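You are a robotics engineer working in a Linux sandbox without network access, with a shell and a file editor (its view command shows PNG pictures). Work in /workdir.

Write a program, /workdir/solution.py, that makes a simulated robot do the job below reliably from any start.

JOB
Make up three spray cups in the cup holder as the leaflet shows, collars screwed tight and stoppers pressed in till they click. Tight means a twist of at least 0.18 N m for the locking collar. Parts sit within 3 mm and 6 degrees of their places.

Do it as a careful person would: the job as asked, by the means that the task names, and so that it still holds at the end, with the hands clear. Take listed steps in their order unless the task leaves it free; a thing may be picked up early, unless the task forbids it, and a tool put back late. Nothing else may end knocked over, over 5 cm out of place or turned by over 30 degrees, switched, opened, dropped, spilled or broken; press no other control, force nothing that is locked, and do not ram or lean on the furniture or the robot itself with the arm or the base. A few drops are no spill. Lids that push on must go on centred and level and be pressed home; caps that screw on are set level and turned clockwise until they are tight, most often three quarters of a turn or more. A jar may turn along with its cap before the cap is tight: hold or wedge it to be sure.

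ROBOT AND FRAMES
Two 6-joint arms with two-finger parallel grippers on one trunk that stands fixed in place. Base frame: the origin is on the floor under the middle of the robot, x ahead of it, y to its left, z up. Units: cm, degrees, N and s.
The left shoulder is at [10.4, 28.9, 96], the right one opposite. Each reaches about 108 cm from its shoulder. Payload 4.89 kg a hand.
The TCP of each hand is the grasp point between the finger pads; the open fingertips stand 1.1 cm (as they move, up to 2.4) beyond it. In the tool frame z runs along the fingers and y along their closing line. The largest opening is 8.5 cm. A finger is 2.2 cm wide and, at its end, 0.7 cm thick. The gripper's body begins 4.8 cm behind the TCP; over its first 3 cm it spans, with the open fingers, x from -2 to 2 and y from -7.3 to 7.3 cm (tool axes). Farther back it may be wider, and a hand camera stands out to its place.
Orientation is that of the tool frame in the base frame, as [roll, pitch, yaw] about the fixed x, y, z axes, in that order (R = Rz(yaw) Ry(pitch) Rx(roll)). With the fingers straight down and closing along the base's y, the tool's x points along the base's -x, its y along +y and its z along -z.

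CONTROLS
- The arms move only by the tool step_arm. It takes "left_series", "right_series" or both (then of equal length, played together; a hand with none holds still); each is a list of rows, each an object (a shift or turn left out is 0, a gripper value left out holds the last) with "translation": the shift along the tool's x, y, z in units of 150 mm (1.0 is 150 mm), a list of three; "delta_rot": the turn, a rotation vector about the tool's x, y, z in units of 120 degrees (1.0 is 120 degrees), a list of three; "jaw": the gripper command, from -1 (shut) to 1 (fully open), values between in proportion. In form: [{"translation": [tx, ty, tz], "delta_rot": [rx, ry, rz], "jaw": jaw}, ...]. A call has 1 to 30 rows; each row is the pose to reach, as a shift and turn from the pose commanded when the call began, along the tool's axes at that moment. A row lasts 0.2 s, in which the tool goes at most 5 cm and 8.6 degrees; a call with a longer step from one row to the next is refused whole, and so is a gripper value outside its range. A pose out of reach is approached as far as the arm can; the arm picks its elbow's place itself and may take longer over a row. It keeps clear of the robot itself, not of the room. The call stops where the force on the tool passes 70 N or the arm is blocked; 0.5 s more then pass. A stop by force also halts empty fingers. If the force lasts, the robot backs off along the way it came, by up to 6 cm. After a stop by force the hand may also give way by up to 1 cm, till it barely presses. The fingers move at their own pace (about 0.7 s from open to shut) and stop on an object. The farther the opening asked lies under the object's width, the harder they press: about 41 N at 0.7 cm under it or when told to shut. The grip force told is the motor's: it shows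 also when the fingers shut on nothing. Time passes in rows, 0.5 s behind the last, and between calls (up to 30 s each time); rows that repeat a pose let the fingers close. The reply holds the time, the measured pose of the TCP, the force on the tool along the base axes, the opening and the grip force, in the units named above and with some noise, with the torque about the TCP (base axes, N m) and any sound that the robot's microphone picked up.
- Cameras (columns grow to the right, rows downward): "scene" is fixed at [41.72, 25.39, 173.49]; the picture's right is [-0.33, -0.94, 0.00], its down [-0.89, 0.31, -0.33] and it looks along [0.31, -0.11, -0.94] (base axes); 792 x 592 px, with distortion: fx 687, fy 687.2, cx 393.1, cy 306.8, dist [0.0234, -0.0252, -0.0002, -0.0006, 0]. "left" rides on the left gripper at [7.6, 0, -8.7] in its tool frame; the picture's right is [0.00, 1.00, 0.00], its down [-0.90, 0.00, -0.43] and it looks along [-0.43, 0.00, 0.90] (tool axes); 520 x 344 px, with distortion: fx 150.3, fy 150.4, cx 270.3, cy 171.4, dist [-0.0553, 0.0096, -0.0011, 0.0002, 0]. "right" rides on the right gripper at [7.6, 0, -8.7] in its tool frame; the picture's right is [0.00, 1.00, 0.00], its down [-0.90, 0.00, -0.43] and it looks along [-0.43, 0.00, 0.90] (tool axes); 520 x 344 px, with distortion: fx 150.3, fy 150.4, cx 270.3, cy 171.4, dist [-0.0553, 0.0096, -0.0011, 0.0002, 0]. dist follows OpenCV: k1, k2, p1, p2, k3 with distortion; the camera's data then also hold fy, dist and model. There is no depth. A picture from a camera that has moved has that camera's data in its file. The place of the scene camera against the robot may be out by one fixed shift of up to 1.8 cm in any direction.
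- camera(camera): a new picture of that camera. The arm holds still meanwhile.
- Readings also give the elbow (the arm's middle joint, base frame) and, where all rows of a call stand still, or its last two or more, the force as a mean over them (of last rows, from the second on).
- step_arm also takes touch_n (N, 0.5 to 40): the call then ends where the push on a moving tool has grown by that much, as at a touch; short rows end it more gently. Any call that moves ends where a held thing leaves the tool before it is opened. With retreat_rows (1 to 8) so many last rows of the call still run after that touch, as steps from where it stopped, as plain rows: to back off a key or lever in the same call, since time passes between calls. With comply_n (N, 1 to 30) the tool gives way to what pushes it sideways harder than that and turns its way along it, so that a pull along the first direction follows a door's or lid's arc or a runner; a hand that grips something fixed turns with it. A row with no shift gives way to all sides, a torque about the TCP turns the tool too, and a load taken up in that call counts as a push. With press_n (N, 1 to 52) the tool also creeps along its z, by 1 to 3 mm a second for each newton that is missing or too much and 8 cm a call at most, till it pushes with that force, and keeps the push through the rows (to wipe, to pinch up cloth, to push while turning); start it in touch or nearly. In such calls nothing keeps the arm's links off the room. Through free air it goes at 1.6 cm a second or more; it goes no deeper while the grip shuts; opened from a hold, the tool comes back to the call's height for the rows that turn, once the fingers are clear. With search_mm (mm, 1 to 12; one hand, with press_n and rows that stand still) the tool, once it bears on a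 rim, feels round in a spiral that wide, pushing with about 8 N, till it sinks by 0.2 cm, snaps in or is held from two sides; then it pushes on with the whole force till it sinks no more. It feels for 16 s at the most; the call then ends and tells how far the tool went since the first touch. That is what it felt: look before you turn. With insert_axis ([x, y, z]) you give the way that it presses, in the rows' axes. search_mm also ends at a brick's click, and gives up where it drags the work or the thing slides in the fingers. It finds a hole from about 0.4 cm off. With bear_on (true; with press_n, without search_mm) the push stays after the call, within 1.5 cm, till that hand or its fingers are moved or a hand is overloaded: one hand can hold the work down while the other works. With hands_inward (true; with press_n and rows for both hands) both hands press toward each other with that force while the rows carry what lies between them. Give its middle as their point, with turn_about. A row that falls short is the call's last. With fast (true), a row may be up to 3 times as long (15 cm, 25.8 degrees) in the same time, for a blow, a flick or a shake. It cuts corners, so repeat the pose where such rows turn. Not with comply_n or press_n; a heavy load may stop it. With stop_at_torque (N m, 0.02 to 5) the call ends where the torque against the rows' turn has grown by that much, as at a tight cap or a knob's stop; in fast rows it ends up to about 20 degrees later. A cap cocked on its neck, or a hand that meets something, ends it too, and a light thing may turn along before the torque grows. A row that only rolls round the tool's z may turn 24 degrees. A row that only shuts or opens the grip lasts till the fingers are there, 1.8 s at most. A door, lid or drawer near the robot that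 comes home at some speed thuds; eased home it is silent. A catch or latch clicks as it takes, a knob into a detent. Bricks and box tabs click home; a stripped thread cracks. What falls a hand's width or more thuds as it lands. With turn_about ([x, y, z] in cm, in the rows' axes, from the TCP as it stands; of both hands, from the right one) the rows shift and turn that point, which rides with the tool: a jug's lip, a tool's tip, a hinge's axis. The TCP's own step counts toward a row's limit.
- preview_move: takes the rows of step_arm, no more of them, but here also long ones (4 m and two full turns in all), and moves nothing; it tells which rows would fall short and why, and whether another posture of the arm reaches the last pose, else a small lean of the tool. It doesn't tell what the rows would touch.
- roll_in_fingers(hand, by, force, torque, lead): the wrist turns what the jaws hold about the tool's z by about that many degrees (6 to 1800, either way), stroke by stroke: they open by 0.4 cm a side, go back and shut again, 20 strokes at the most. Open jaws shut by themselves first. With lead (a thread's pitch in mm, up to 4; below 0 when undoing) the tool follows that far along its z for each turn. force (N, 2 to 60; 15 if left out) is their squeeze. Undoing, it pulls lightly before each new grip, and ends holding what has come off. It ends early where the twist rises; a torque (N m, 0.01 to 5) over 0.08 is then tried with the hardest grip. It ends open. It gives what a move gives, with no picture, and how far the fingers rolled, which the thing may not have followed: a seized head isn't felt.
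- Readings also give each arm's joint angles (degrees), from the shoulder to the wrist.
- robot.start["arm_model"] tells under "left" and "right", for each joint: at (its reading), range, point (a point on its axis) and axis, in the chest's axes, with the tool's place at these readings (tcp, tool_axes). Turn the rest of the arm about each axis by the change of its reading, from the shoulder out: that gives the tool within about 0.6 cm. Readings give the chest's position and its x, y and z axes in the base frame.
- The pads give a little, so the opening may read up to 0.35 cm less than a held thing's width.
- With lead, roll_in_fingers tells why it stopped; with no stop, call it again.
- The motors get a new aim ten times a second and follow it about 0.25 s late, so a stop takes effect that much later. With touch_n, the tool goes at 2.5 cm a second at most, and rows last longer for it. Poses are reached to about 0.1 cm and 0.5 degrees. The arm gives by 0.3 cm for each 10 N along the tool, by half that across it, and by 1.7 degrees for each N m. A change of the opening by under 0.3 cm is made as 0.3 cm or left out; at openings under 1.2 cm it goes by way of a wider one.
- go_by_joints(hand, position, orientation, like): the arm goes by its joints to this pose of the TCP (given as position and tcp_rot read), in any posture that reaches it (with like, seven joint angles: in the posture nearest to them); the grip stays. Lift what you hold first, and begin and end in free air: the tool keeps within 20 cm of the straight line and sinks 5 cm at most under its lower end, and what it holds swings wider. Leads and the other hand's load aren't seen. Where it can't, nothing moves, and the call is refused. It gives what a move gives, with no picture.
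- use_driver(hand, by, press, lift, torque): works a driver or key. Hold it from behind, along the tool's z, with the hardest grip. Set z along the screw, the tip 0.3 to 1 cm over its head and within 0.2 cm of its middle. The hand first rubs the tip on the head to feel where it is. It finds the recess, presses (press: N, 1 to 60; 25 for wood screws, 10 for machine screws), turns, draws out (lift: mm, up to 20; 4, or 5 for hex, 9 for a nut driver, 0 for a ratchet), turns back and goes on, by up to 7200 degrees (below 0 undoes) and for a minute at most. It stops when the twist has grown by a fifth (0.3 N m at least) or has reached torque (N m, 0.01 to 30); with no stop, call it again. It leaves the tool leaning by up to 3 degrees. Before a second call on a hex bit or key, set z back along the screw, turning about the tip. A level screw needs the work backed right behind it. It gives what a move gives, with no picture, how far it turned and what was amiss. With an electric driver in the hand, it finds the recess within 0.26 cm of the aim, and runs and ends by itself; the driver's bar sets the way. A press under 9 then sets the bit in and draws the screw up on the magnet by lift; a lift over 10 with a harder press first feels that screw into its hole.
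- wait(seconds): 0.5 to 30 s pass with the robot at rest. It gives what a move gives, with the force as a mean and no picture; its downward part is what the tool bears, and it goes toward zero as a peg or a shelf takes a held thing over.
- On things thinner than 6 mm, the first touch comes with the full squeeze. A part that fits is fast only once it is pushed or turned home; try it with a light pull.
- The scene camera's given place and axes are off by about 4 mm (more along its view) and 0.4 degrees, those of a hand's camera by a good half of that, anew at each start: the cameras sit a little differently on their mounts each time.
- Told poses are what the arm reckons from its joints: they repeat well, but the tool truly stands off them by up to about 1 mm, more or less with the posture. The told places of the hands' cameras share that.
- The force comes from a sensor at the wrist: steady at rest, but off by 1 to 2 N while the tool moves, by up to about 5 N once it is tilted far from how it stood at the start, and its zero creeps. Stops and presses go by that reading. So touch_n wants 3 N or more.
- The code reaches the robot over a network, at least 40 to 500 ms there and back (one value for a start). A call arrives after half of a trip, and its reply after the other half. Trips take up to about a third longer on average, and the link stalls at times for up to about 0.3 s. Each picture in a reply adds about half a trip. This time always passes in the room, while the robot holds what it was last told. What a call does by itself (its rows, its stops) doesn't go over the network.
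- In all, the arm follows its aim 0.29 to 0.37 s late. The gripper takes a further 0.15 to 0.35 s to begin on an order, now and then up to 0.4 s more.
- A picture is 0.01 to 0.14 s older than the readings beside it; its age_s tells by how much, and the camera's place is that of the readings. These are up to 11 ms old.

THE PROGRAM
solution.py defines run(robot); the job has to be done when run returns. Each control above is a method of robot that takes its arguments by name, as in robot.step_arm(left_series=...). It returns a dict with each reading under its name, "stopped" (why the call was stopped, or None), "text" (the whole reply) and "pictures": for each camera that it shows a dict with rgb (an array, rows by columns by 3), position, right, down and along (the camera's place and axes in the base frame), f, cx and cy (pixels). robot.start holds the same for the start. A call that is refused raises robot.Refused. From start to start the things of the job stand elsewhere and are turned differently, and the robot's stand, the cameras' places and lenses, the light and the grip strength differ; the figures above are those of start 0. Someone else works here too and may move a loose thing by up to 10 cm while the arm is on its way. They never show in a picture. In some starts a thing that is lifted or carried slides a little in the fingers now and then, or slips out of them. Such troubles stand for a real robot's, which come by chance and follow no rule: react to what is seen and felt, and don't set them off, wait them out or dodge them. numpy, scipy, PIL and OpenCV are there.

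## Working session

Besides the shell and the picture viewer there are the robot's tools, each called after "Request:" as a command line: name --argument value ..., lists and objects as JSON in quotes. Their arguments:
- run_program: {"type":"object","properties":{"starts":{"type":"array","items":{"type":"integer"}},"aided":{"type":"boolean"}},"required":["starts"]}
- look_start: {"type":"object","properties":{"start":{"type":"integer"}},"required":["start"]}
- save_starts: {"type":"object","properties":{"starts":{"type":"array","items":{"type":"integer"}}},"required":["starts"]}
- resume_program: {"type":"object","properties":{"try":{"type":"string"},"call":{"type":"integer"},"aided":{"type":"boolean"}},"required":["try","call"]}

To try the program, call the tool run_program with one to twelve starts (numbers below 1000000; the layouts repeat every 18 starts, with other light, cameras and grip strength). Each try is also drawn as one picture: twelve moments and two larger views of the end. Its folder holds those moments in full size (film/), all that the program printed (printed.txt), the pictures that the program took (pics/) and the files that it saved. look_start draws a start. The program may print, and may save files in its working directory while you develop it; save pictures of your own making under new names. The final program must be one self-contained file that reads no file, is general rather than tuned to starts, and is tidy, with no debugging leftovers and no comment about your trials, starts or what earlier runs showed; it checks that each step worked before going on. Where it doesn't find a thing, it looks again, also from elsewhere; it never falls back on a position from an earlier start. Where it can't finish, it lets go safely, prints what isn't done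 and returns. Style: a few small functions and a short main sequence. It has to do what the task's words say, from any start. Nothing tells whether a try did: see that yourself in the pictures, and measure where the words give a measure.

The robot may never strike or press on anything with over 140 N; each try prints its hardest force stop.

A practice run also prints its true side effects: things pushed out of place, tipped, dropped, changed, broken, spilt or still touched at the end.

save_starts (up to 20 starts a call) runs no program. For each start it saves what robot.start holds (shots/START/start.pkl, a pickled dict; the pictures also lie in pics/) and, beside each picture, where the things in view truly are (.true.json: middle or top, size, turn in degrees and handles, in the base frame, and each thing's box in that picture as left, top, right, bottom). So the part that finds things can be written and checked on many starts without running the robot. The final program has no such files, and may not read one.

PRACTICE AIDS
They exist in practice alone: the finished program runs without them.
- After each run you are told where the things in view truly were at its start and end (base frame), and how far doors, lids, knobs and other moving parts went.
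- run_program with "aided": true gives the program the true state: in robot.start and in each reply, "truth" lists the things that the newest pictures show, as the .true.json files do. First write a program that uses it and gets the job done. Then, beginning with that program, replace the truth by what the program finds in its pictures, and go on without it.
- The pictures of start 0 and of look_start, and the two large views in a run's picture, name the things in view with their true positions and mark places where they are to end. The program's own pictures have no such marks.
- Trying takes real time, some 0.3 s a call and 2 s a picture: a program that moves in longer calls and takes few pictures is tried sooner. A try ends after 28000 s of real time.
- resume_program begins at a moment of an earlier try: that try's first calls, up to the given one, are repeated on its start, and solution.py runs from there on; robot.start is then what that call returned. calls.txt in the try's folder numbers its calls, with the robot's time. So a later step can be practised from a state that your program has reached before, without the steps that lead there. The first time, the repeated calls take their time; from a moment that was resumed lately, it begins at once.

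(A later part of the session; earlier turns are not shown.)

View /workdir/pics/m0.png

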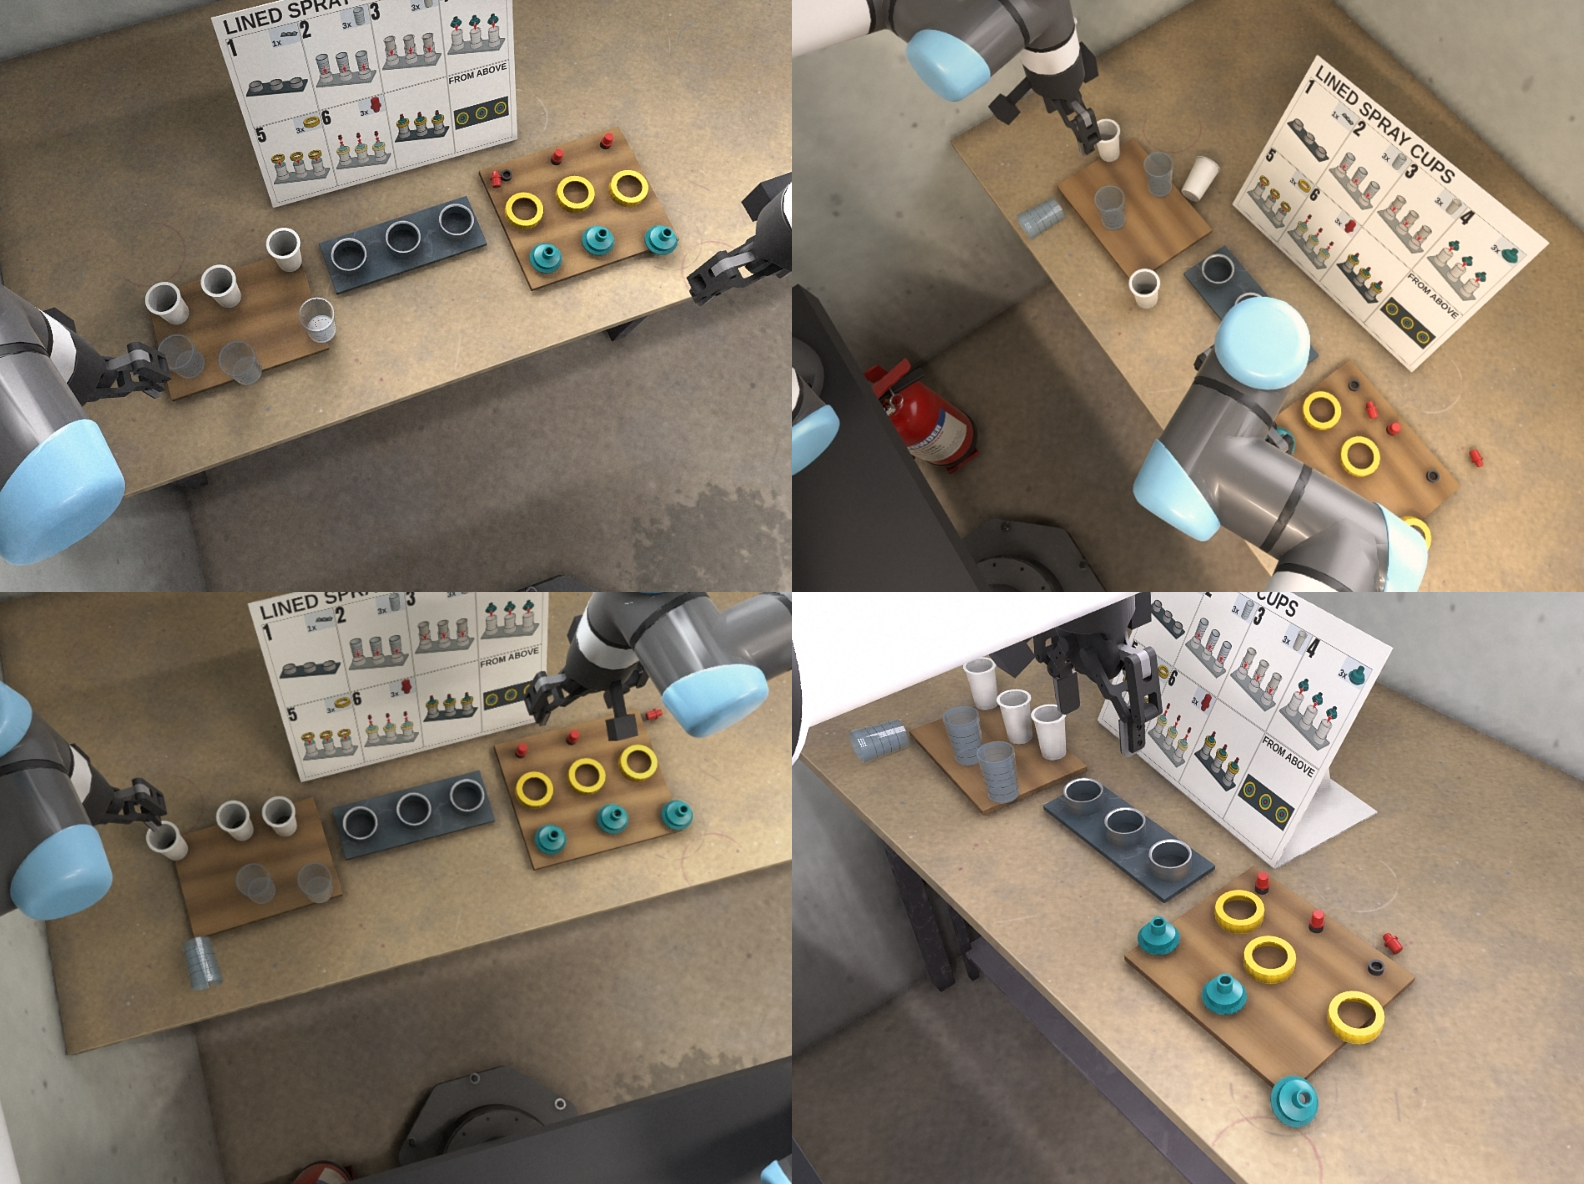

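View /workdir/pics/m1.png

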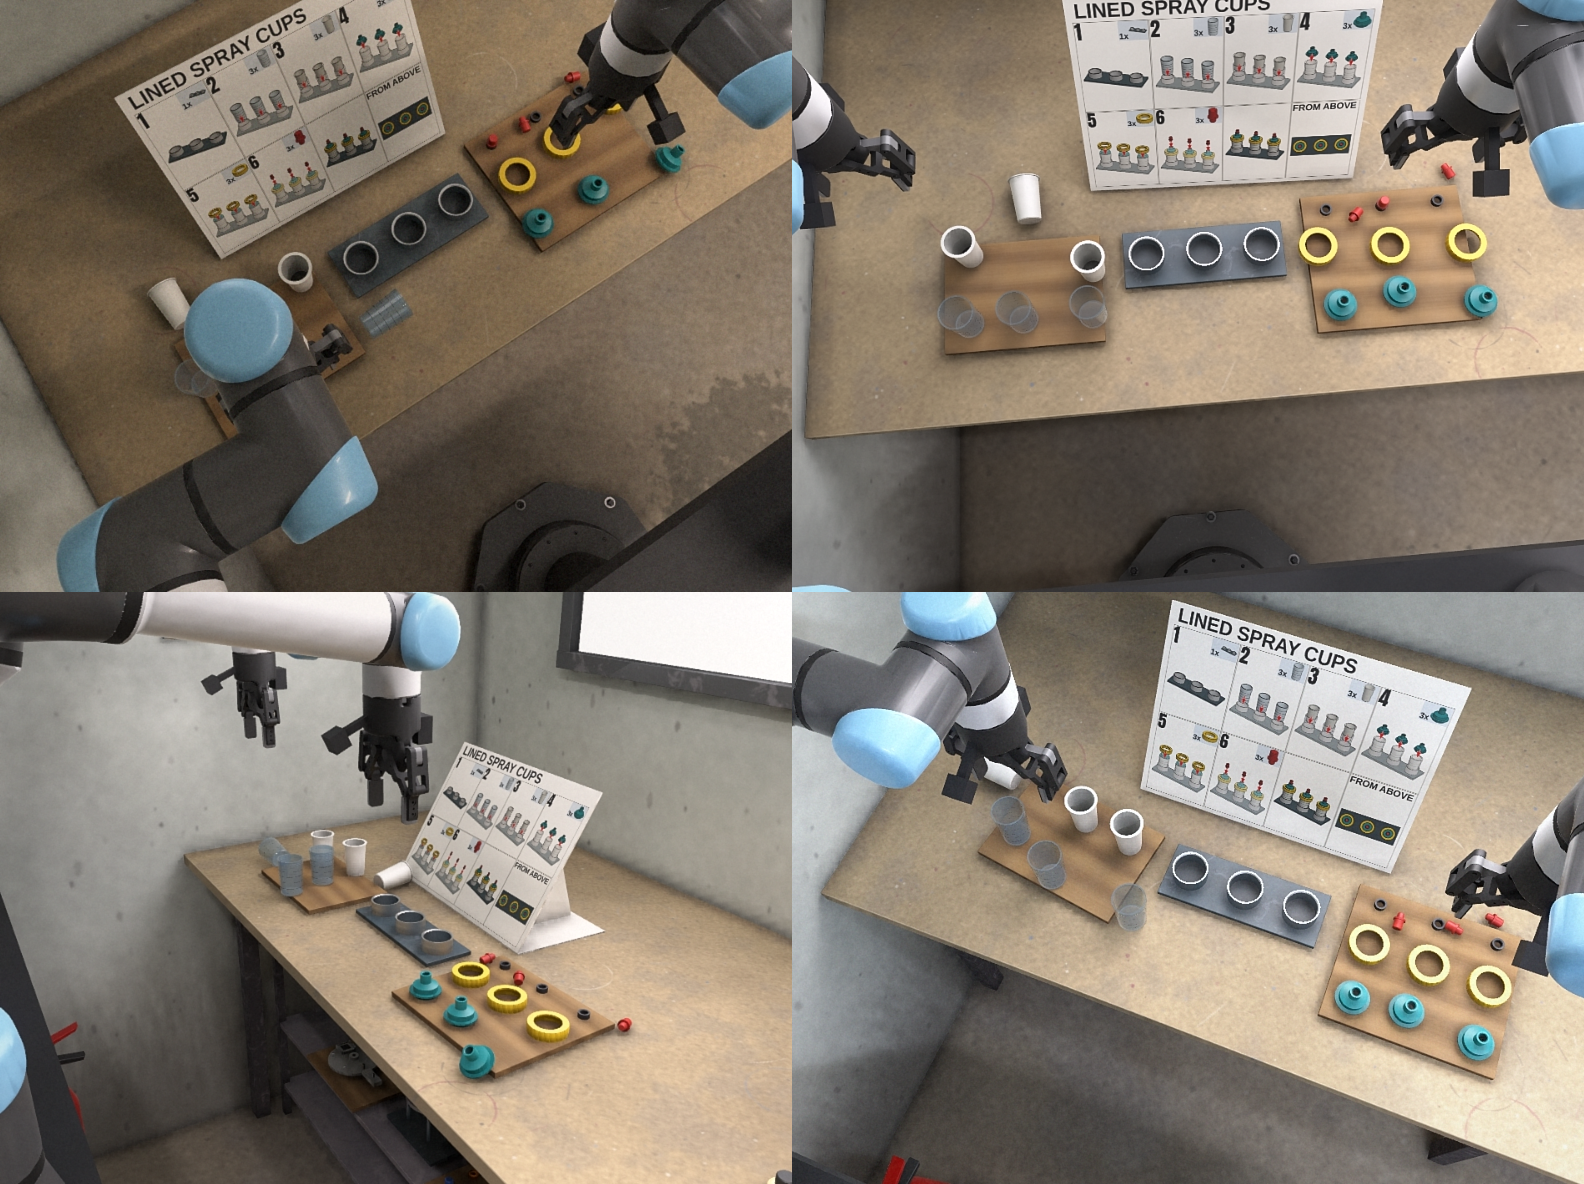

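View /workdir/pics/m2.png

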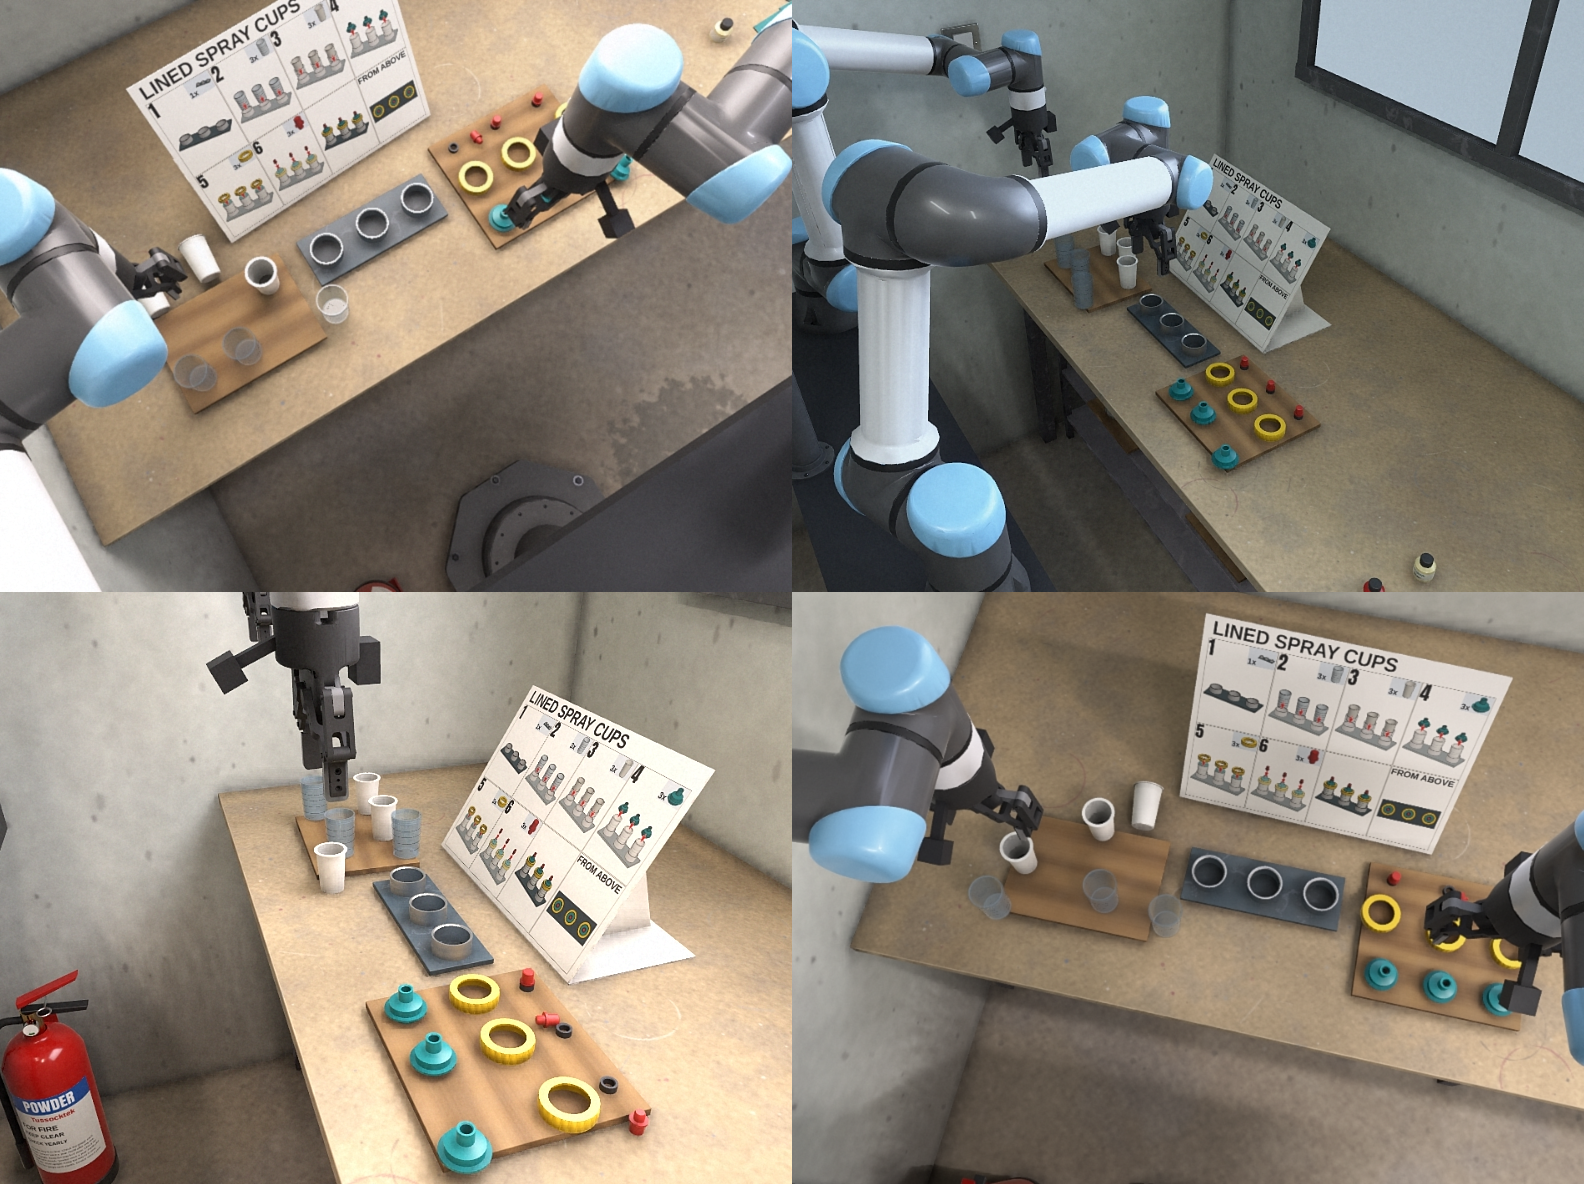

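View /workdir/pics/m3.png

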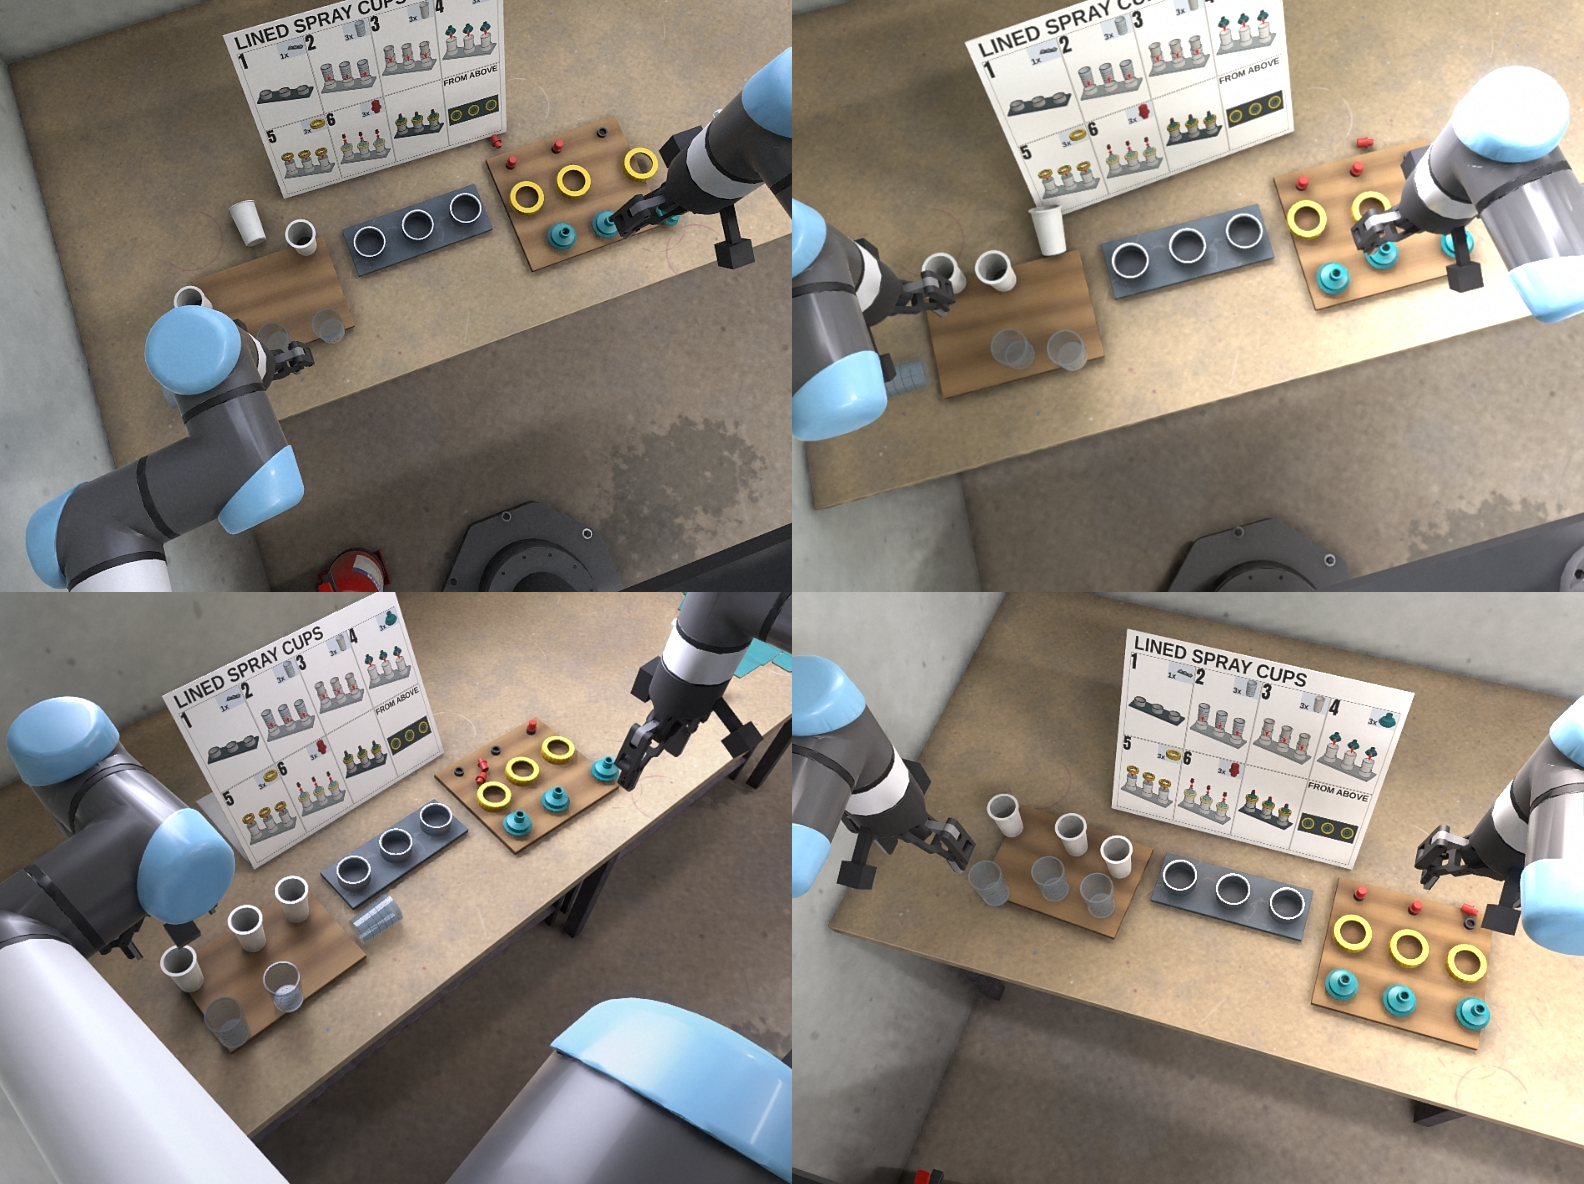

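```bash
cd /workdir; python3 -c "
import cv2,numpy as np
im=cv2.imread('shots/7/pics/000_scene.png')
src=np.float32([[381,7],[678,96],[598,281],[349,195]])
dst=np.float32([[0,0],[1400,0],[1400,1000],[0,1000]])
cv2.imwrite('pics/leaf.png',cv2.warpPerspective(im,cv2.getPerspectiveTransform(src,dst),(1400,1000),flags=cv2.INTER_CUBIC))
"; pip list 2>/dev/null; which gcc g++ clang
```

```text
which: no gcc in (/usr/local/sbin:/usr/local/bin:/usr/sbin:/usr/bin:/sbin:/bin)
which: no g++ in (/usr/local/sbin:/usr/local/bin:/usr/sbin:/usr/bin:/sbin:/bin)
which: no clang in (/usr/local/sbin:/usr/local/bin:/usr/sbin:/usr/bin:/sbin:/bin)
```

View /workdir/pics/leaf.png

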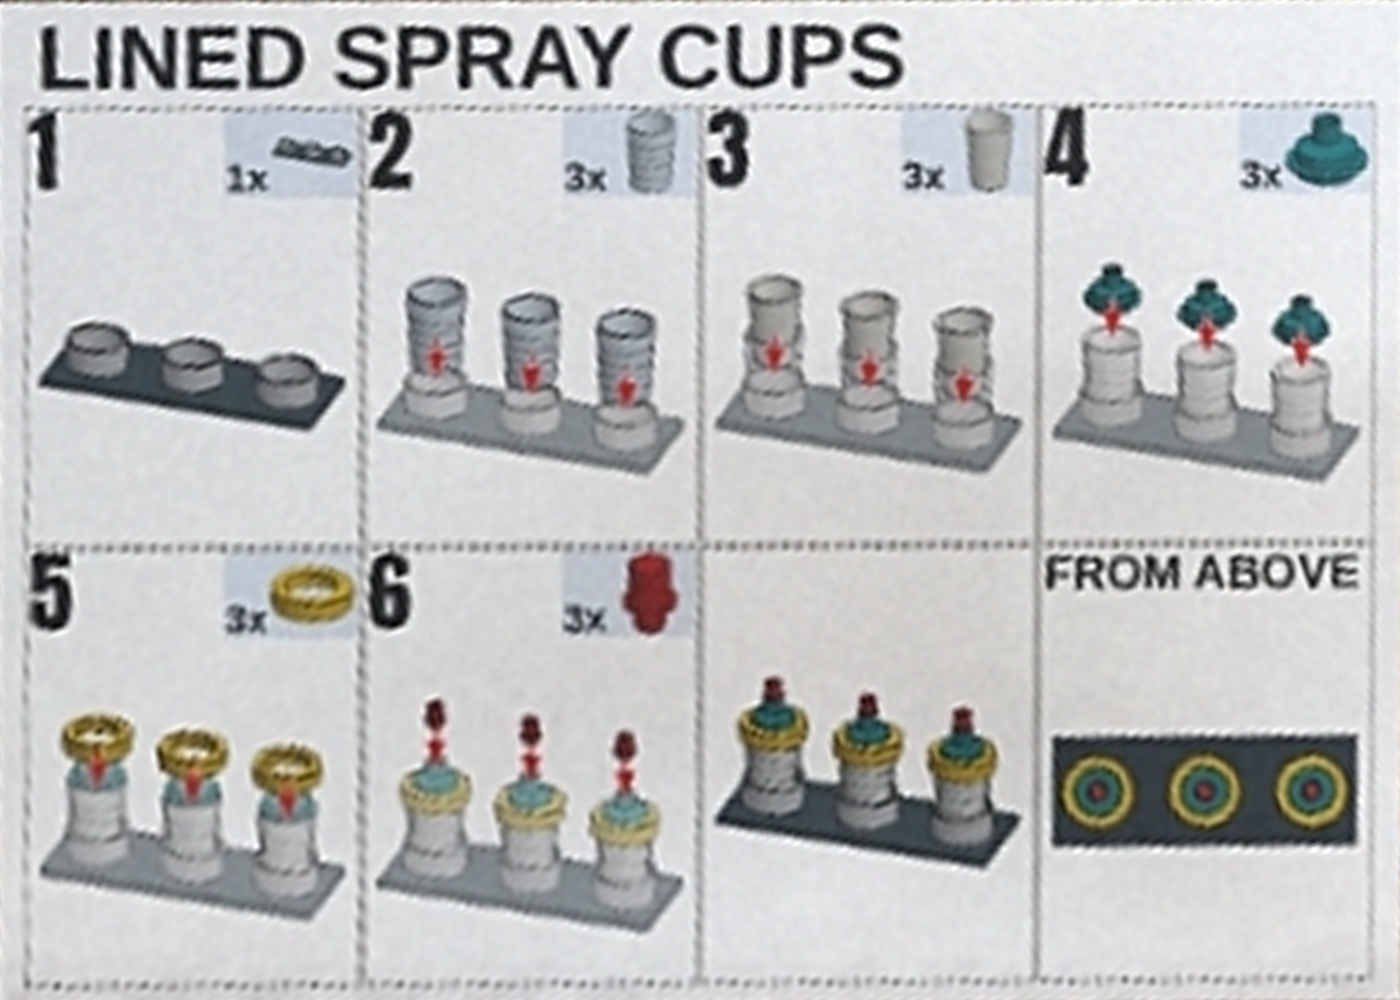

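```bash
mkdir -p /workdir/dev; cd /workdir; cat > dev/lib0.py <<'E'
import numpy as np, pickle, time
from scipy.spatial.transform import Rotation as Rot
DOWN=np.diag([-1.,1.,-1.])
def rz(a): return Rot.from_euler('z',a,degrees=True).as_matrix()
def ry(a): return Rot.from_euler('y',a,degrees=True).as_matrix()
def rx(a): return Rot.from_euler('x',a,degrees=True).as_matrix()
class W:
    def __init__(s,robot):
        s.r=robot; s.last=robot.start; s.n=0; s.truth=robot.start.get('truth'); s.shots=[]
    def pose(s,h):
        return np.array(s.last[h+'_position']),Rot.from_euler('xyz',s.last[h+'_tcp_rot'],degrees=True).as_matrix()
    def call(s,name,**k):
        s.last=getattr(s.r,name)(**k)
        if s.last.get('truth'): s.truth=s.last['truth']
        return s.last
    def move(s,h,p=None,R=None,jaw=None,step=3.0,rstep=8.,hold=1,**k):
        p0,R0=s.pose(h)
        p=p0 if p is None else np.array(p,float); R=R0 if R is None else R
        d=R0.T@(p-p0); w=Rot.from_matrix(R0.T@R).as_rotvec(degrees=True)
        n=int(max(1,np.ceil(np.linalg.norm(d)/step),np.ceil(np.linalg.norm(w)/rstep)))
        if n+hold>30:
            s.move(h,(p0+p)/2,R0@Rot.from_rotvec(w/2,degrees=True).as_matrix(),jaw,step,rstep,0,**k)
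            if s.last['stopped']: return s.last
            return s.move(h,p,R,jaw,step,rstep,hold,**k)
        rows=[]
        for i in list(range(1,n+1))+[n]*hold:
            r={'translation':(d*i/n/15).tolist(),'delta_rot':(w*i/n/120).tolist()}
            if jaw is not None: r['jaw']=float(np.clip(jaw/8.5*2-1,-1,1))
            rows.append(r)
        return s.call('step_arm',**{h+'_series':rows},**k)
    def grip(s,h,w):
        return s.call('step_arm',**{h+'_series':[{'jaw':float(np.clip(w/8.5*2-1,-1,1))}]})
    def shot(s,c,tag=''):
        r=s.call('camera',camera=c)
        d={k:v for k,v in r.items() if k!='pictures'}; d.update(pic=r['pictures'][c],cam=c,tag=tag)
        s.shots.append(d); return r['pictures'][c]
    def save(s):
        pickle.dump(s.shots,open('shots.pkl','wb'))
    def show(s,h,tag=''):
        l=s.last
        extra=[x for x in l['text'].split('\n') if not x.startswith(('left_','right_','chest','clock'))]
        print(tag,'t',l['clock'],l[h+'_position'],l[h+'_tcp_rot'],'F',l[h+'_contact_force'],'M',l[h+'_moment'],'open',l[h+'_opening'],l[h+'_finger_force'],'stop',l['stopped'],extra)
E
cat > dev/e1.py <<'E'
def run(robot):
    w=W(robot)
    print(robot.start['truth'])
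    t=time.time()
    r=w.move('left',[62,47,100]); print(r['text'],r.keys(),list(r['pictures']),time.time()-t)
    t=time.time()
    w.shot('left'); print(w.last['text'],w.last.keys(),time.time()-t)
    for p in ([74,37,95],[74,37,88],[80,37,86],[76,20,95],[76,8,92],[78,8,84]):
        w.move('left',p); w.show('left',p); w.shot('left')
    w.move('left',[70,10,100]); w.move('left',[50,40,105])
    for p in ([76,-19,95],[80,-19,86],[73,-19.5,83],[81,-19.5,80],[88.3,-19.5,82],[88,-10,82]):
        w.move('right',p); w.show('right',p); w.shot('right')
    w.move('right',[70,-20,100]); w.move('right',[50,-40,105])
    w.shot('scene'); print(w.truth)
    w.save()
E
cat dev/lib0.py dev/e1.py > solution.py
```

```text
(no output)
```

Request:
run_program --starts '[0]' --aided true

```text
start 0: the program crashed; ended at 2 s after 2 calls; force stops 0; side effects: none; picture: runs/003_start0/film.png
truly, at the start (base frame, cm): outer cup middle [74.8, 45.2, 78.8], turned -90.0 degrees; cup liner middle [83.2, 45.1, 78.6], turned -90.0 degrees; strainer lid middle [72.7, -10.7, 77.0], turned -90.0 degrees; outer cup middle [71.1, 37.5, 78.8], turned 26.0 degrees; cup liner middle [83.2, 37.0, 78.6], turned -90.0 degrees; strainer lid middle [72.7, -19.5, 77.0], turned -90.0 degrees; outer cup middle [73.5, 25.3, 78.8], turned 21.0 degrees; cup liner middle [85.8, 26.6, 78.6], turned 65.0 degrees; strainer lid middle [69.5, -28.7, 77.0], turned -21.0 degrees; locking collar middle [81.3, -10.7, 76.0], turned -90.0 degrees; spout stopper middle [88.0, -8.7, 76.1], turned 167.0 degrees; locking collar middle [81.3, -19.5, 76.0], turned -90.0 degrees; spout stopper middle [88.3, -19.5, 76.4], turned -90.0 degrees; locking collar middle [79.4, -27.9, 76.0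], turned 180.0 degrees; spout stopper middle [88.3, -28.3, 76.4], turned -90.0 degrees; cup board middle [79.0, 37.1, 74.6], turned -90.0 degrees
truly, at the end (base frame, cm): outer cup middle [74.8, 45.2, 78.8], turned -90.0 degrees; cup liner middle [83.2, 45.1, 78.6], turned -90.0 degrees; strainer lid middle [72.7, -10.7, 77.0], turned -90.0 degrees; outer cup middle [71.1, 37.5, 78.8], turned 26.0 degrees; cup liner middle [83.2, 37.0, 78.6], turned -90.0 degrees; strainer lid middle [72.7, -19.5, 77.0], turned -90.0 degrees; outer cup middle [73.5, 25.3, 78.8], turned 21.0 degrees; cup liner middle [85.8, 26.6, 78.6], turned 65.0 degrees; strainer lid middle [69.5, -28.7, 77.0], turned -21.0 degrees; locking collar middle [81.3, -10.7, 76.0], turned -90.0 degrees; spout stopper middle [88.0, -8.7, 76.1], turned 167.0 degrees; locking collar middle [81.3, -19.5, 76.0], turned -90.0 degrees; spout stopper middle [88.3, -19.5, 76.4], turned -90.0 degrees; locking collar middle [79.4, -27.9, 76.0], turned 180.0 degrees; spout stopper middle [88.3, -28.3, 76.4], turned -90.0 degrees; cup board middle [79.0, 37.1, 74.6], turned -90.0 degrees
2, 76.7]}, {'name': 'spout stopper', 'centre': [88.3, -19.5, 76.4], 'size': [1.8, 1.8, 2.5], 'yaw': -90.0, 'tilt': 0, 'foot_top_z': [75.2, 77.7]}, {'name': 'locking collar', 'centre': [79.4, -27.9, 76.0], 'size': [5.8, 5.8, 1.6], 'yaw': 180.0, 'tilt': 0, 'foot_top_z': [75.2, 76.7]}, {'name': 'spout stopper', 'centre': [88.3, -28.3, 76.4], 'size': [1.8, 1.8, 2.5], 'yaw': -90.0, 'tilt': 0, 'foot_top_z': [75.2, 77.7]}, {'name': 'cup board', 'centre': [79.0, 37.1, 74.6], 'size': [24.0, 17.0, 1.2], 'yaw': -90.0, 'tilt': 0, 'foot_top_z': [74.0, 75.2]}]
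clock: 1.5
left_position: [61.97, 47.01, 99.99]
left_tcp_rot: [180.0, 0.0, -179.9]
left_contact_force: [0.5, 0.5, -0.1]
left_moment: [-0.07, 0.08, 0.03]
left_opening: 8.51
left_finger_force: 0.1
left_joint angles: [-18.9, 10.6, 0.0, 99.7, 110.2, 90.0, -18.9]
left_elbow: [13.61, 43.91, 137.8]
right_position: [53.39, -17.05, 107.87]
right_tcp_rot: [180.0, 0.0, -180.0]
right_contact_force: [0.0, -0.1, 0.1]
right_moment: [0.01, 0.0, 0.0]
right_opening: 8.51
right_finger_force: 0.1
right_joint angles: [13.3, 4.3, 0.0, 95.0, 99.2, 90.0, 13.3]
right_elbow: [8.92, -40.59, 138.4]
left joints allow a turn about the tool's z of: [150.0, -190.0]
chest position: [-0.0, 0.02, 95.99]
chest axes: [[1.0, 0.0, 0.0], [0.0, 1.0, 0.0], [0.0, 0.0, 1.0]] dict_keys(['stopped', 'text', 'clock', 'left_position', 'left_tcp_rot', 'left_contact_force', 'left_moment', 'left_opening', 'left_finger_force', 'left_joint angles', 'left_elbow', 'right_position', 'right_tcp_rot', 'right_contact_force', 'right_moment', 'right_opening', 'right_finger_force', 'right_joint angles', 'right_elbow', "left joints allow a turn about the tool's z of", 'chest position', 'chest axes', 'truth', 'pictures']) [] 0.706916332244873
taken dict_keys(['stopped', 'text', 'taken', 'truth', 'pictures']) 0.5407214164733887
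Traceback (most recent call last):
  File "solution.py", line 51, in run
    w.move('left',p); w.show('left',p); w.shot('left')
    ~~~~~~^^^^^^^^^^
  File "solution.py", line 17, in move
    p0,R0=s.pose(h)
          ~~~~~~^^^
  File "solution.py", line 11, in pose
    return np.array(s.last[h+'_position']),Rot.from_euler('xyz',s.last[h+'_tcp_rot'],degrees=True).as_matrix()
                    ~~~~~~^^^^^^^^^^^^^^^
KeyError: 'left_position'
```

```bash
cd /workdir; sed -i "s/        s.last=getattr(s.r,name)(\*\*k)/        s.last={**s.last,**getattr(s.r,name)(**k)}/" dev/lib0.py
python3 - <<'E'
s=open('/workdir/dev/e1.py').read()
s=s.replace("    print(robot.start['truth'])\n","").replace("print(r['text'],r.keys(),list(r['pictures']),time.time()-t)","").replace("print(w.last['text'],w.last.keys(),time.time()-t)","").replace("; print(w.truth)","")
open('/workdir/dev/e1.py','w').write(s)
E
cat dev/lib0.py dev/e1.py > solution.py
```

```text
(no output)
```

Request:
run_program --starts '[0]' --aided true

```text
start 0: the program ran to its end; ended at 37 s after 31 calls; force stops 0; side effects: none; picture: runs/004_start0/film.png
truly, at the start (base frame, cm): outer cup middle [74.8, 45.2, 78.8], turned -90.0 degrees; cup liner middle [83.2, 45.1, 78.6], turned -90.0 degrees; strainer lid middle [72.7, -10.7, 77.0], turned -90.0 degrees; outer cup middle [71.1, 37.5, 78.8], turned 26.0 degrees; cup liner middle [83.2, 37.0, 78.6], turned -90.0 degrees; strainer lid middle [72.7, -19.5, 77.0], turned -90.0 degrees; outer cup middle [73.5, 25.3, 78.8], turned 21.0 degrees; cup liner middle [85.8, 26.6, 78.6], turned 65.0 degrees; strainer lid middle [69.5, -28.7, 77.0], turned -21.0 degrees; locking collar middle [81.3, -10.7, 76.0], turned -90.0 degrees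; spout stopper middle [88.0, -8.7, 76.1], turned 167.0 degrees; locking collar middle [81.3, -19.5, 76.0], turned -90.0 degrees; spout stopper middle [88.3, -19.5, 76.4], turned -90.0 degrees; locking collar middle [79.4, -27.9, 76.0], turned 180.0 degrees; spout stopper middle [88.3, -28.3, 76.4], turned -90.0 degrees; cup board middle [79.0, 37.1, 74.6], turned -90.0 degrees
truly, at the end (base frame, cm): outer cup middle [74.8, 45.2, 78.8], turned -90.0 degrees; cup liner middle [83.2, 45.1, 78.6], turned -90.0 degrees; strainer lid middle [72.7, -10.7, 77.0], turned -90.0 degrees; outer cup middle [71.1, 37.5, 78.8], turned 26.0 degrees; cup liner middle [83.2, 37.0, 78.6], turned -90.0 degrees; strainer lid middle [72.7, -19.5, 77.0], turned -90.0 degrees; outer cup middle [73.5, 25.3, 78.8], turned 21.0 degrees; cup liner middle [85.8, 26.6, 78.6], turned 65.0 degrees; strainer lid middle [69.5, -28.7, 77.0], turned -21.0 degrees; locking collar middle [81.3, -10.7, 76.0], turned -90.0 degrees; spout stopper middle [88.0, -8.7, 76.1], turned 167.0 degrees; locking collar middle [81.3, -19.5, 76.0], turned -90.0 degrees; spout stopper middle [88.3, -19.5, 76.4], turned -90.0 degrees; locking collar middle [79.4, -27.9, 76.0], turned 180.0 degrees; spout stopper middle [88.3, -28.3, 76.4], turned -90.0 degrees; cup board middle [79.0, 37.1, 74.6], turned -90.0 degrees
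[74, 37, 95] t 3.8 [73.96, 36.99, 94.97] [180.0, -0.1, -180.0] F [0.0, 0.3, -0.1] M [-0.04, 0.03, 0.03] open 8.51 0.1 stop None ["left joints allow a turn about the tool's z of: [160.0, -180.0]"]
[74, 37, 88] t 5.5 [74.05, 36.98, 88.0] [180.0, 0.0, -180.0] F [0.0, -0.1, 0.1] M [0.03, 0.0, 0.02] open 8.51 0.0 stop None ["left joints allow a turn about the tool's z of: [160.0, -180.0]"]
[80, 37, 86] t 7.2 [80.0, 37.04, 85.98] [180.0, -0.1, -180.0] F [-0.3, 0.3, 0.0] M [-0.05, -0.03, 0.01] open 8.51 0.1 stop None ["left joints allow a turn about the tool's z of: [160.0, -180.0]"]
[76, 20, 95] t 9.7 [76.02, 19.96, 95.07] [180.0, 0.0, -180.0] F [0.5, 0.2, -0.4] M [-0.02, 0.07, 0.01] open 8.51 0.1 stop None ["left joints allow a turn about the tool's z of: [180.0, -160.0]"]
[76, 8, 92] t 11.8 [76.0, 8.01, 91.93] [179.9, 0.0, -180.0] F [0.1, 0.4, 0.5] M [-0.05, 0.02, 0.01] open 8.51 0.1 stop None ["left joints allow a turn about the tool's z of: [190.0, -160.0]"]
[78, 8, 84] t 13.4 [78.02, 8.02, 83.98] [180.0, 0.0, -180.0] F [-0.2, 0.2, 0.4] M [-0.02, -0.03, 0.02] open 8.51 0.1 stop None ["left joints allow a turn about the tool's z of: [190.0, -160.0]"]
[76, -19, 95] t 22.2 [76.06, -19.0, 94.95] [180.0, -0.1, -180.0] F [0.2, -0.5, 0.4] M [0.07, 0.03, 0.0] open 8.51 0.0 stop None ["right joints allow a turn about the tool's z of: [160.0, -180.0]"]
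[80, -19, 86] t 24.1 [79.92, -19.05, 86.01] [180.0, -0.1, -180.0] F [0.1, -0.4, 0.3] M [0.06, 0.01, 0.02] open 8.51 0.1 stop None ["right joints allow a turn about the tool's z of: [160.0, -180.0]"]
[73, -19.5, 83] t 25.8 [73.05, -19.43, 83.02] [180.0, 0.0, -180.0] F [0.4, -0.2, 0.1] M [0.04, 0.05, -0.01] open 8.51 0.1 stop None ["right joints allow a turn about the tool's z of: [160.0, -180.0]"]
[81, -19.5, 80] t 27.5 [81.04, -19.52, 79.95] [180.0, -0.1, -180.0] F [-0.4, -0.2, 0.3] M [0.03, -0.06, 0.02] open 8.51 0.1 stop None ["right joints allow a turn about the tool's z of: [160.0, -180.0]"]
[88.3, -19.5, 82] t 29.2 [88.27, -19.55, 82.08] [180.0, -0.1, -180.0] F [0.1, -0.5, 0.5] M [0.06, 0.02, 0.0] open 8.51 0.1 stop None ["right joints allow a turn about the tool's z of: [160.0, -180.0]"]
[88, -10, 82] t 31.1 [87.94, -9.92, 81.99] [180.0, 0.0, -180.0] F [-0.1, 0.0, 0.3] M [0.01, -0.05, -0.01] open 8.51 0.1 stop None ["right joints allow a turn about the tool's z of: [160.0, -180.0]"]
```

```bash
cd /workdir; ls runs/004_start0 runs/004_start0/pics | head -60; cat > dev/mont.py <<'E'
import sys,pickle,cv2,numpy as np
def mont(ims,cols,out,scale=1):
    ims=[cv2.resize(i,None,fx=scale,fy=scale,interpolation=cv2.INTER_CUBIC) if scale!=1 else i for i in ims]
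    h=max(i.shape[0] for i in ims); w=max(i.shape[1] for i in ims)
    rows=-(-len(ims)//cols)
    M=np.zeros((rows*h,cols*w,3),np.uint8)
    for k,i in enumerate(ims): M[k//cols*h:k//cols*h+i.shape[0],k%cols*w:k%cols*w+i.shape[1]]=i
    cv2.imwrite(out,M[...,::-1])
def load(run): return pickle.load(open(f'/workdir/runs/{run}/shots.pkl','rb'))
E
python3 -c "
import sys; sys.path.insert(0,'dev')
from mont import *
S=load('004_start0')
mont([s['pic']['rgb'] for s in S[1:13]],3,'pics/a.png')
"
```

```text
runs/004_start0:
calls.txt
film
film.png
pics
printed.txt
shots.pkl
solution.py

runs/004_start0/pics:
000_left.json
000_left.png
000_right.json
000_right.png
000_scene.json
000_scene.png
002_left.json
002_left.png
004_left.json
004_left.png
007_left.json
007_left.png
009_left.json
009_left.png
011_left.json
011_left.png
014_left.json
014_left.png
016_left.json
016_left.png
021_right.json
021_right.png
023_right.json
023_right.png
026_right.json
026_right.png
028_right.json
028_right.png
030_right.json
030_right.png
033_right.json
033_right.png
037_scene.json
037_scene.png
```

View /workdir/pics/a.png

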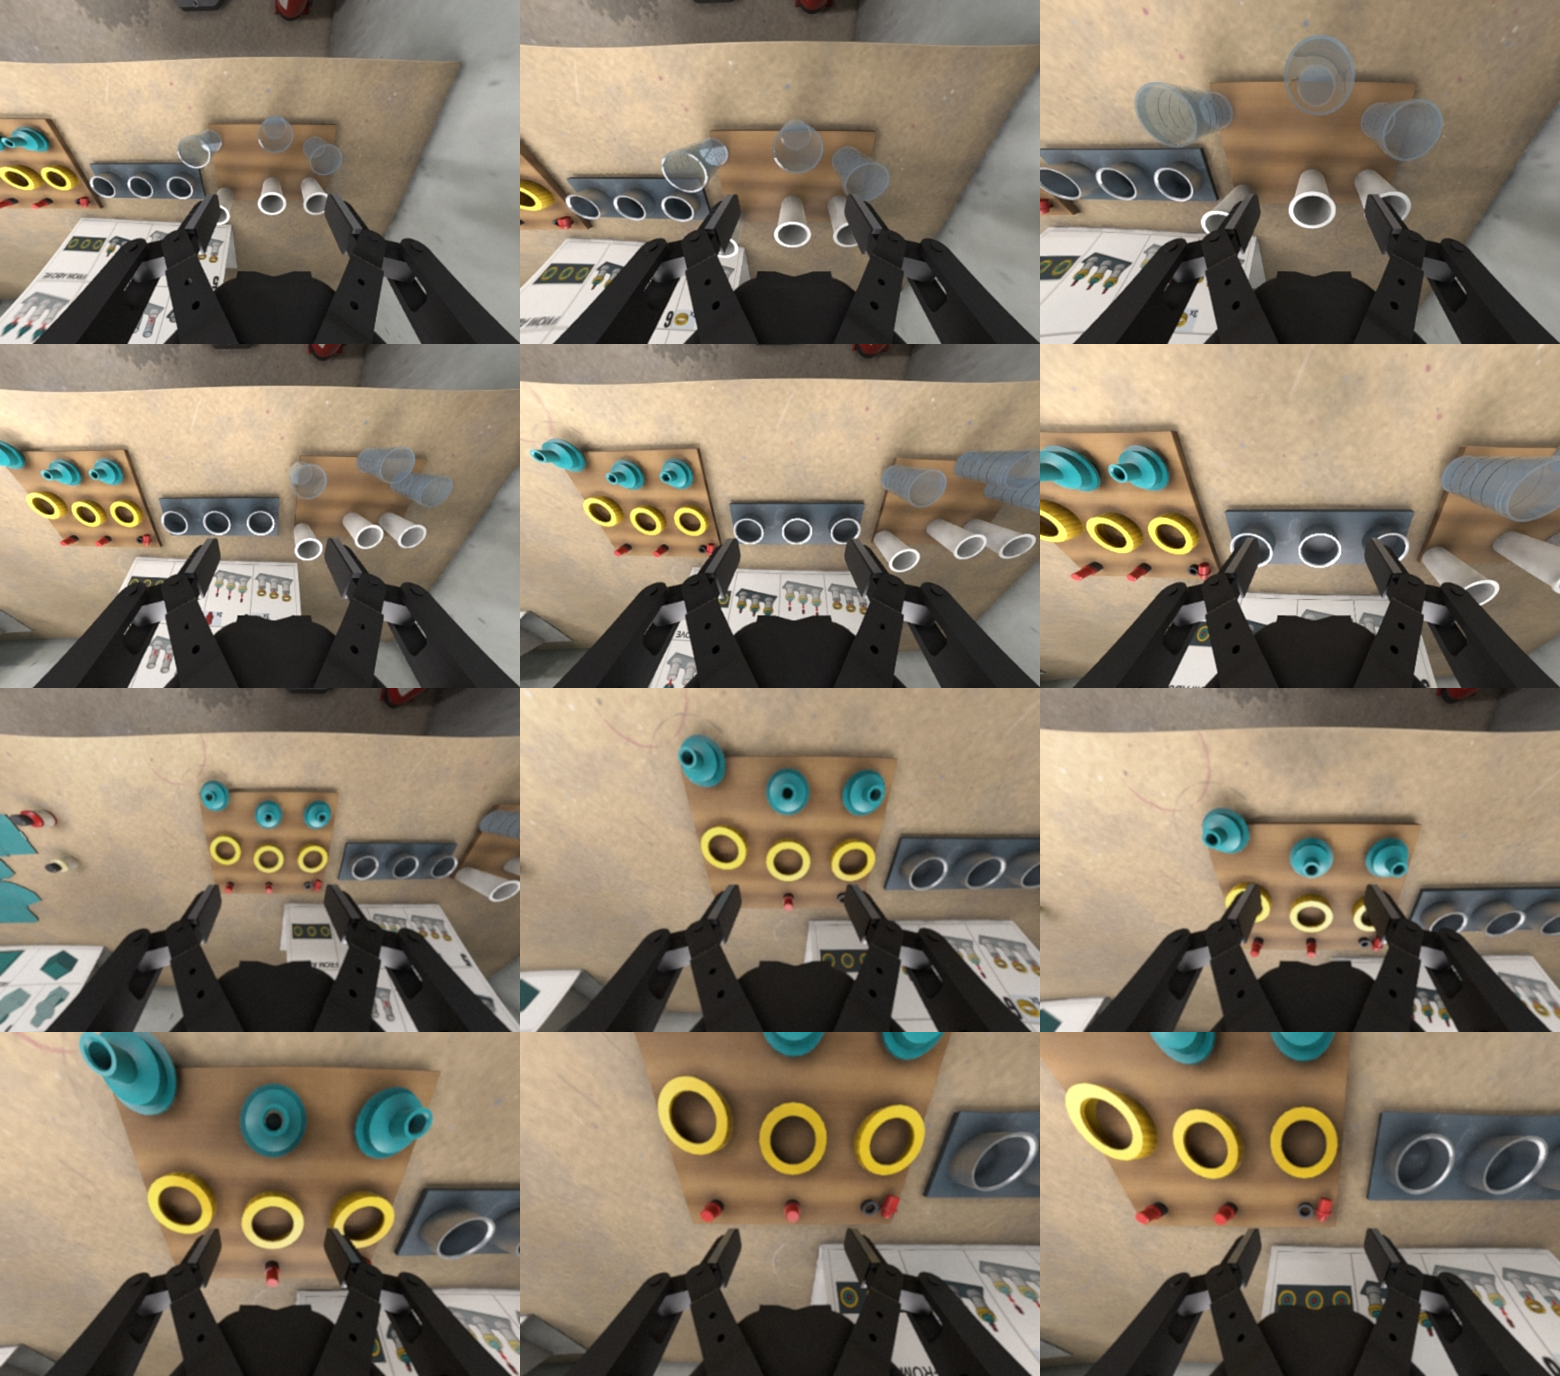

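```bash
cd /workdir; cat > dev/cam.py <<'E'
import numpy as np, cv2
class Cam:
    def __init__(s,pic):
        s.rgb=pic['rgb']; s.p=np.array(pic['position'],float); s.R=np.array([pic['right'],pic['down'],pic['along']],float)
        s.K=np.array([[pic['f'],0,pic['cx']],[0,pic.get('fy',pic['f']),pic['cy']],[0,0,1.]]); s.d=np.array(pic.get('dist',np.zeros(5)),float)
    def proj(s,P):
        q=(np.asarray(P,float)-s.p)@s.R.T
        x=q[...,0]/q[...,2]; y=q[...,1]/q[...,2]; r2=x*x+y*y; k1,k2,p1,p2,k3=s.d
        g=1+r2*(k1+r2*(k2+r2*k3))
        return np.stack([s.K[0,0]*(x*g+2*p1*x*y+p2*(r2+2*x*x))+s.K[0,2],s.K[1,1]*(y*g+p1*(r2+2*y*y)+2*p2*x*y)+s.K[1,2]],-1)
    def ray(s,uv):
        uv=np.asarray(uv,float); n=cv2.undistortPointsIter(uv.reshape(-1,1,2),s.K,s.d,None,None,(3,30,1e-8)).reshape(uv.shape)
        return np.concatenate([n,np.ones(n.shape[:-1]+(1,))],-1)@s.R
    def onz(s,uv,z):
        r=s.ray(uv); return s.p+r*((z-s.p[2])/r[...,2:3])
    def ortho(s,c,half,res,a=(0,-1,0),b=(-1,0,0)):
        g=np.arange(-half,half,res)
        P=np.array(c)+g[None,:,None]*np.array(a)+g[:,None,None]*np.array(b)
        uv=s.proj(P).astype(np.float32)
        return cv2.remap(s.rgb,uv[...,0],uv[...,1],cv2.INTER_CUBIC)
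E
python3 -c "
import sys; sys.path.insert(0,'dev')
from mont import *; from cam import *
S=load('004_start0')
c=Cam(S[6]['pic']); c5=Cam(S[5]['pic']); c4=Cam(S[4]['pic']);cs=Cam(S[-1]['pic'])
ims=[]
for z in (76.8,77.3):
  for k in (c,c4,cs): ims.append(k.ortho([79,6,z],14,0.055))
mont(ims,3,'pics/a.png')
"
```

```text
(no output)
```

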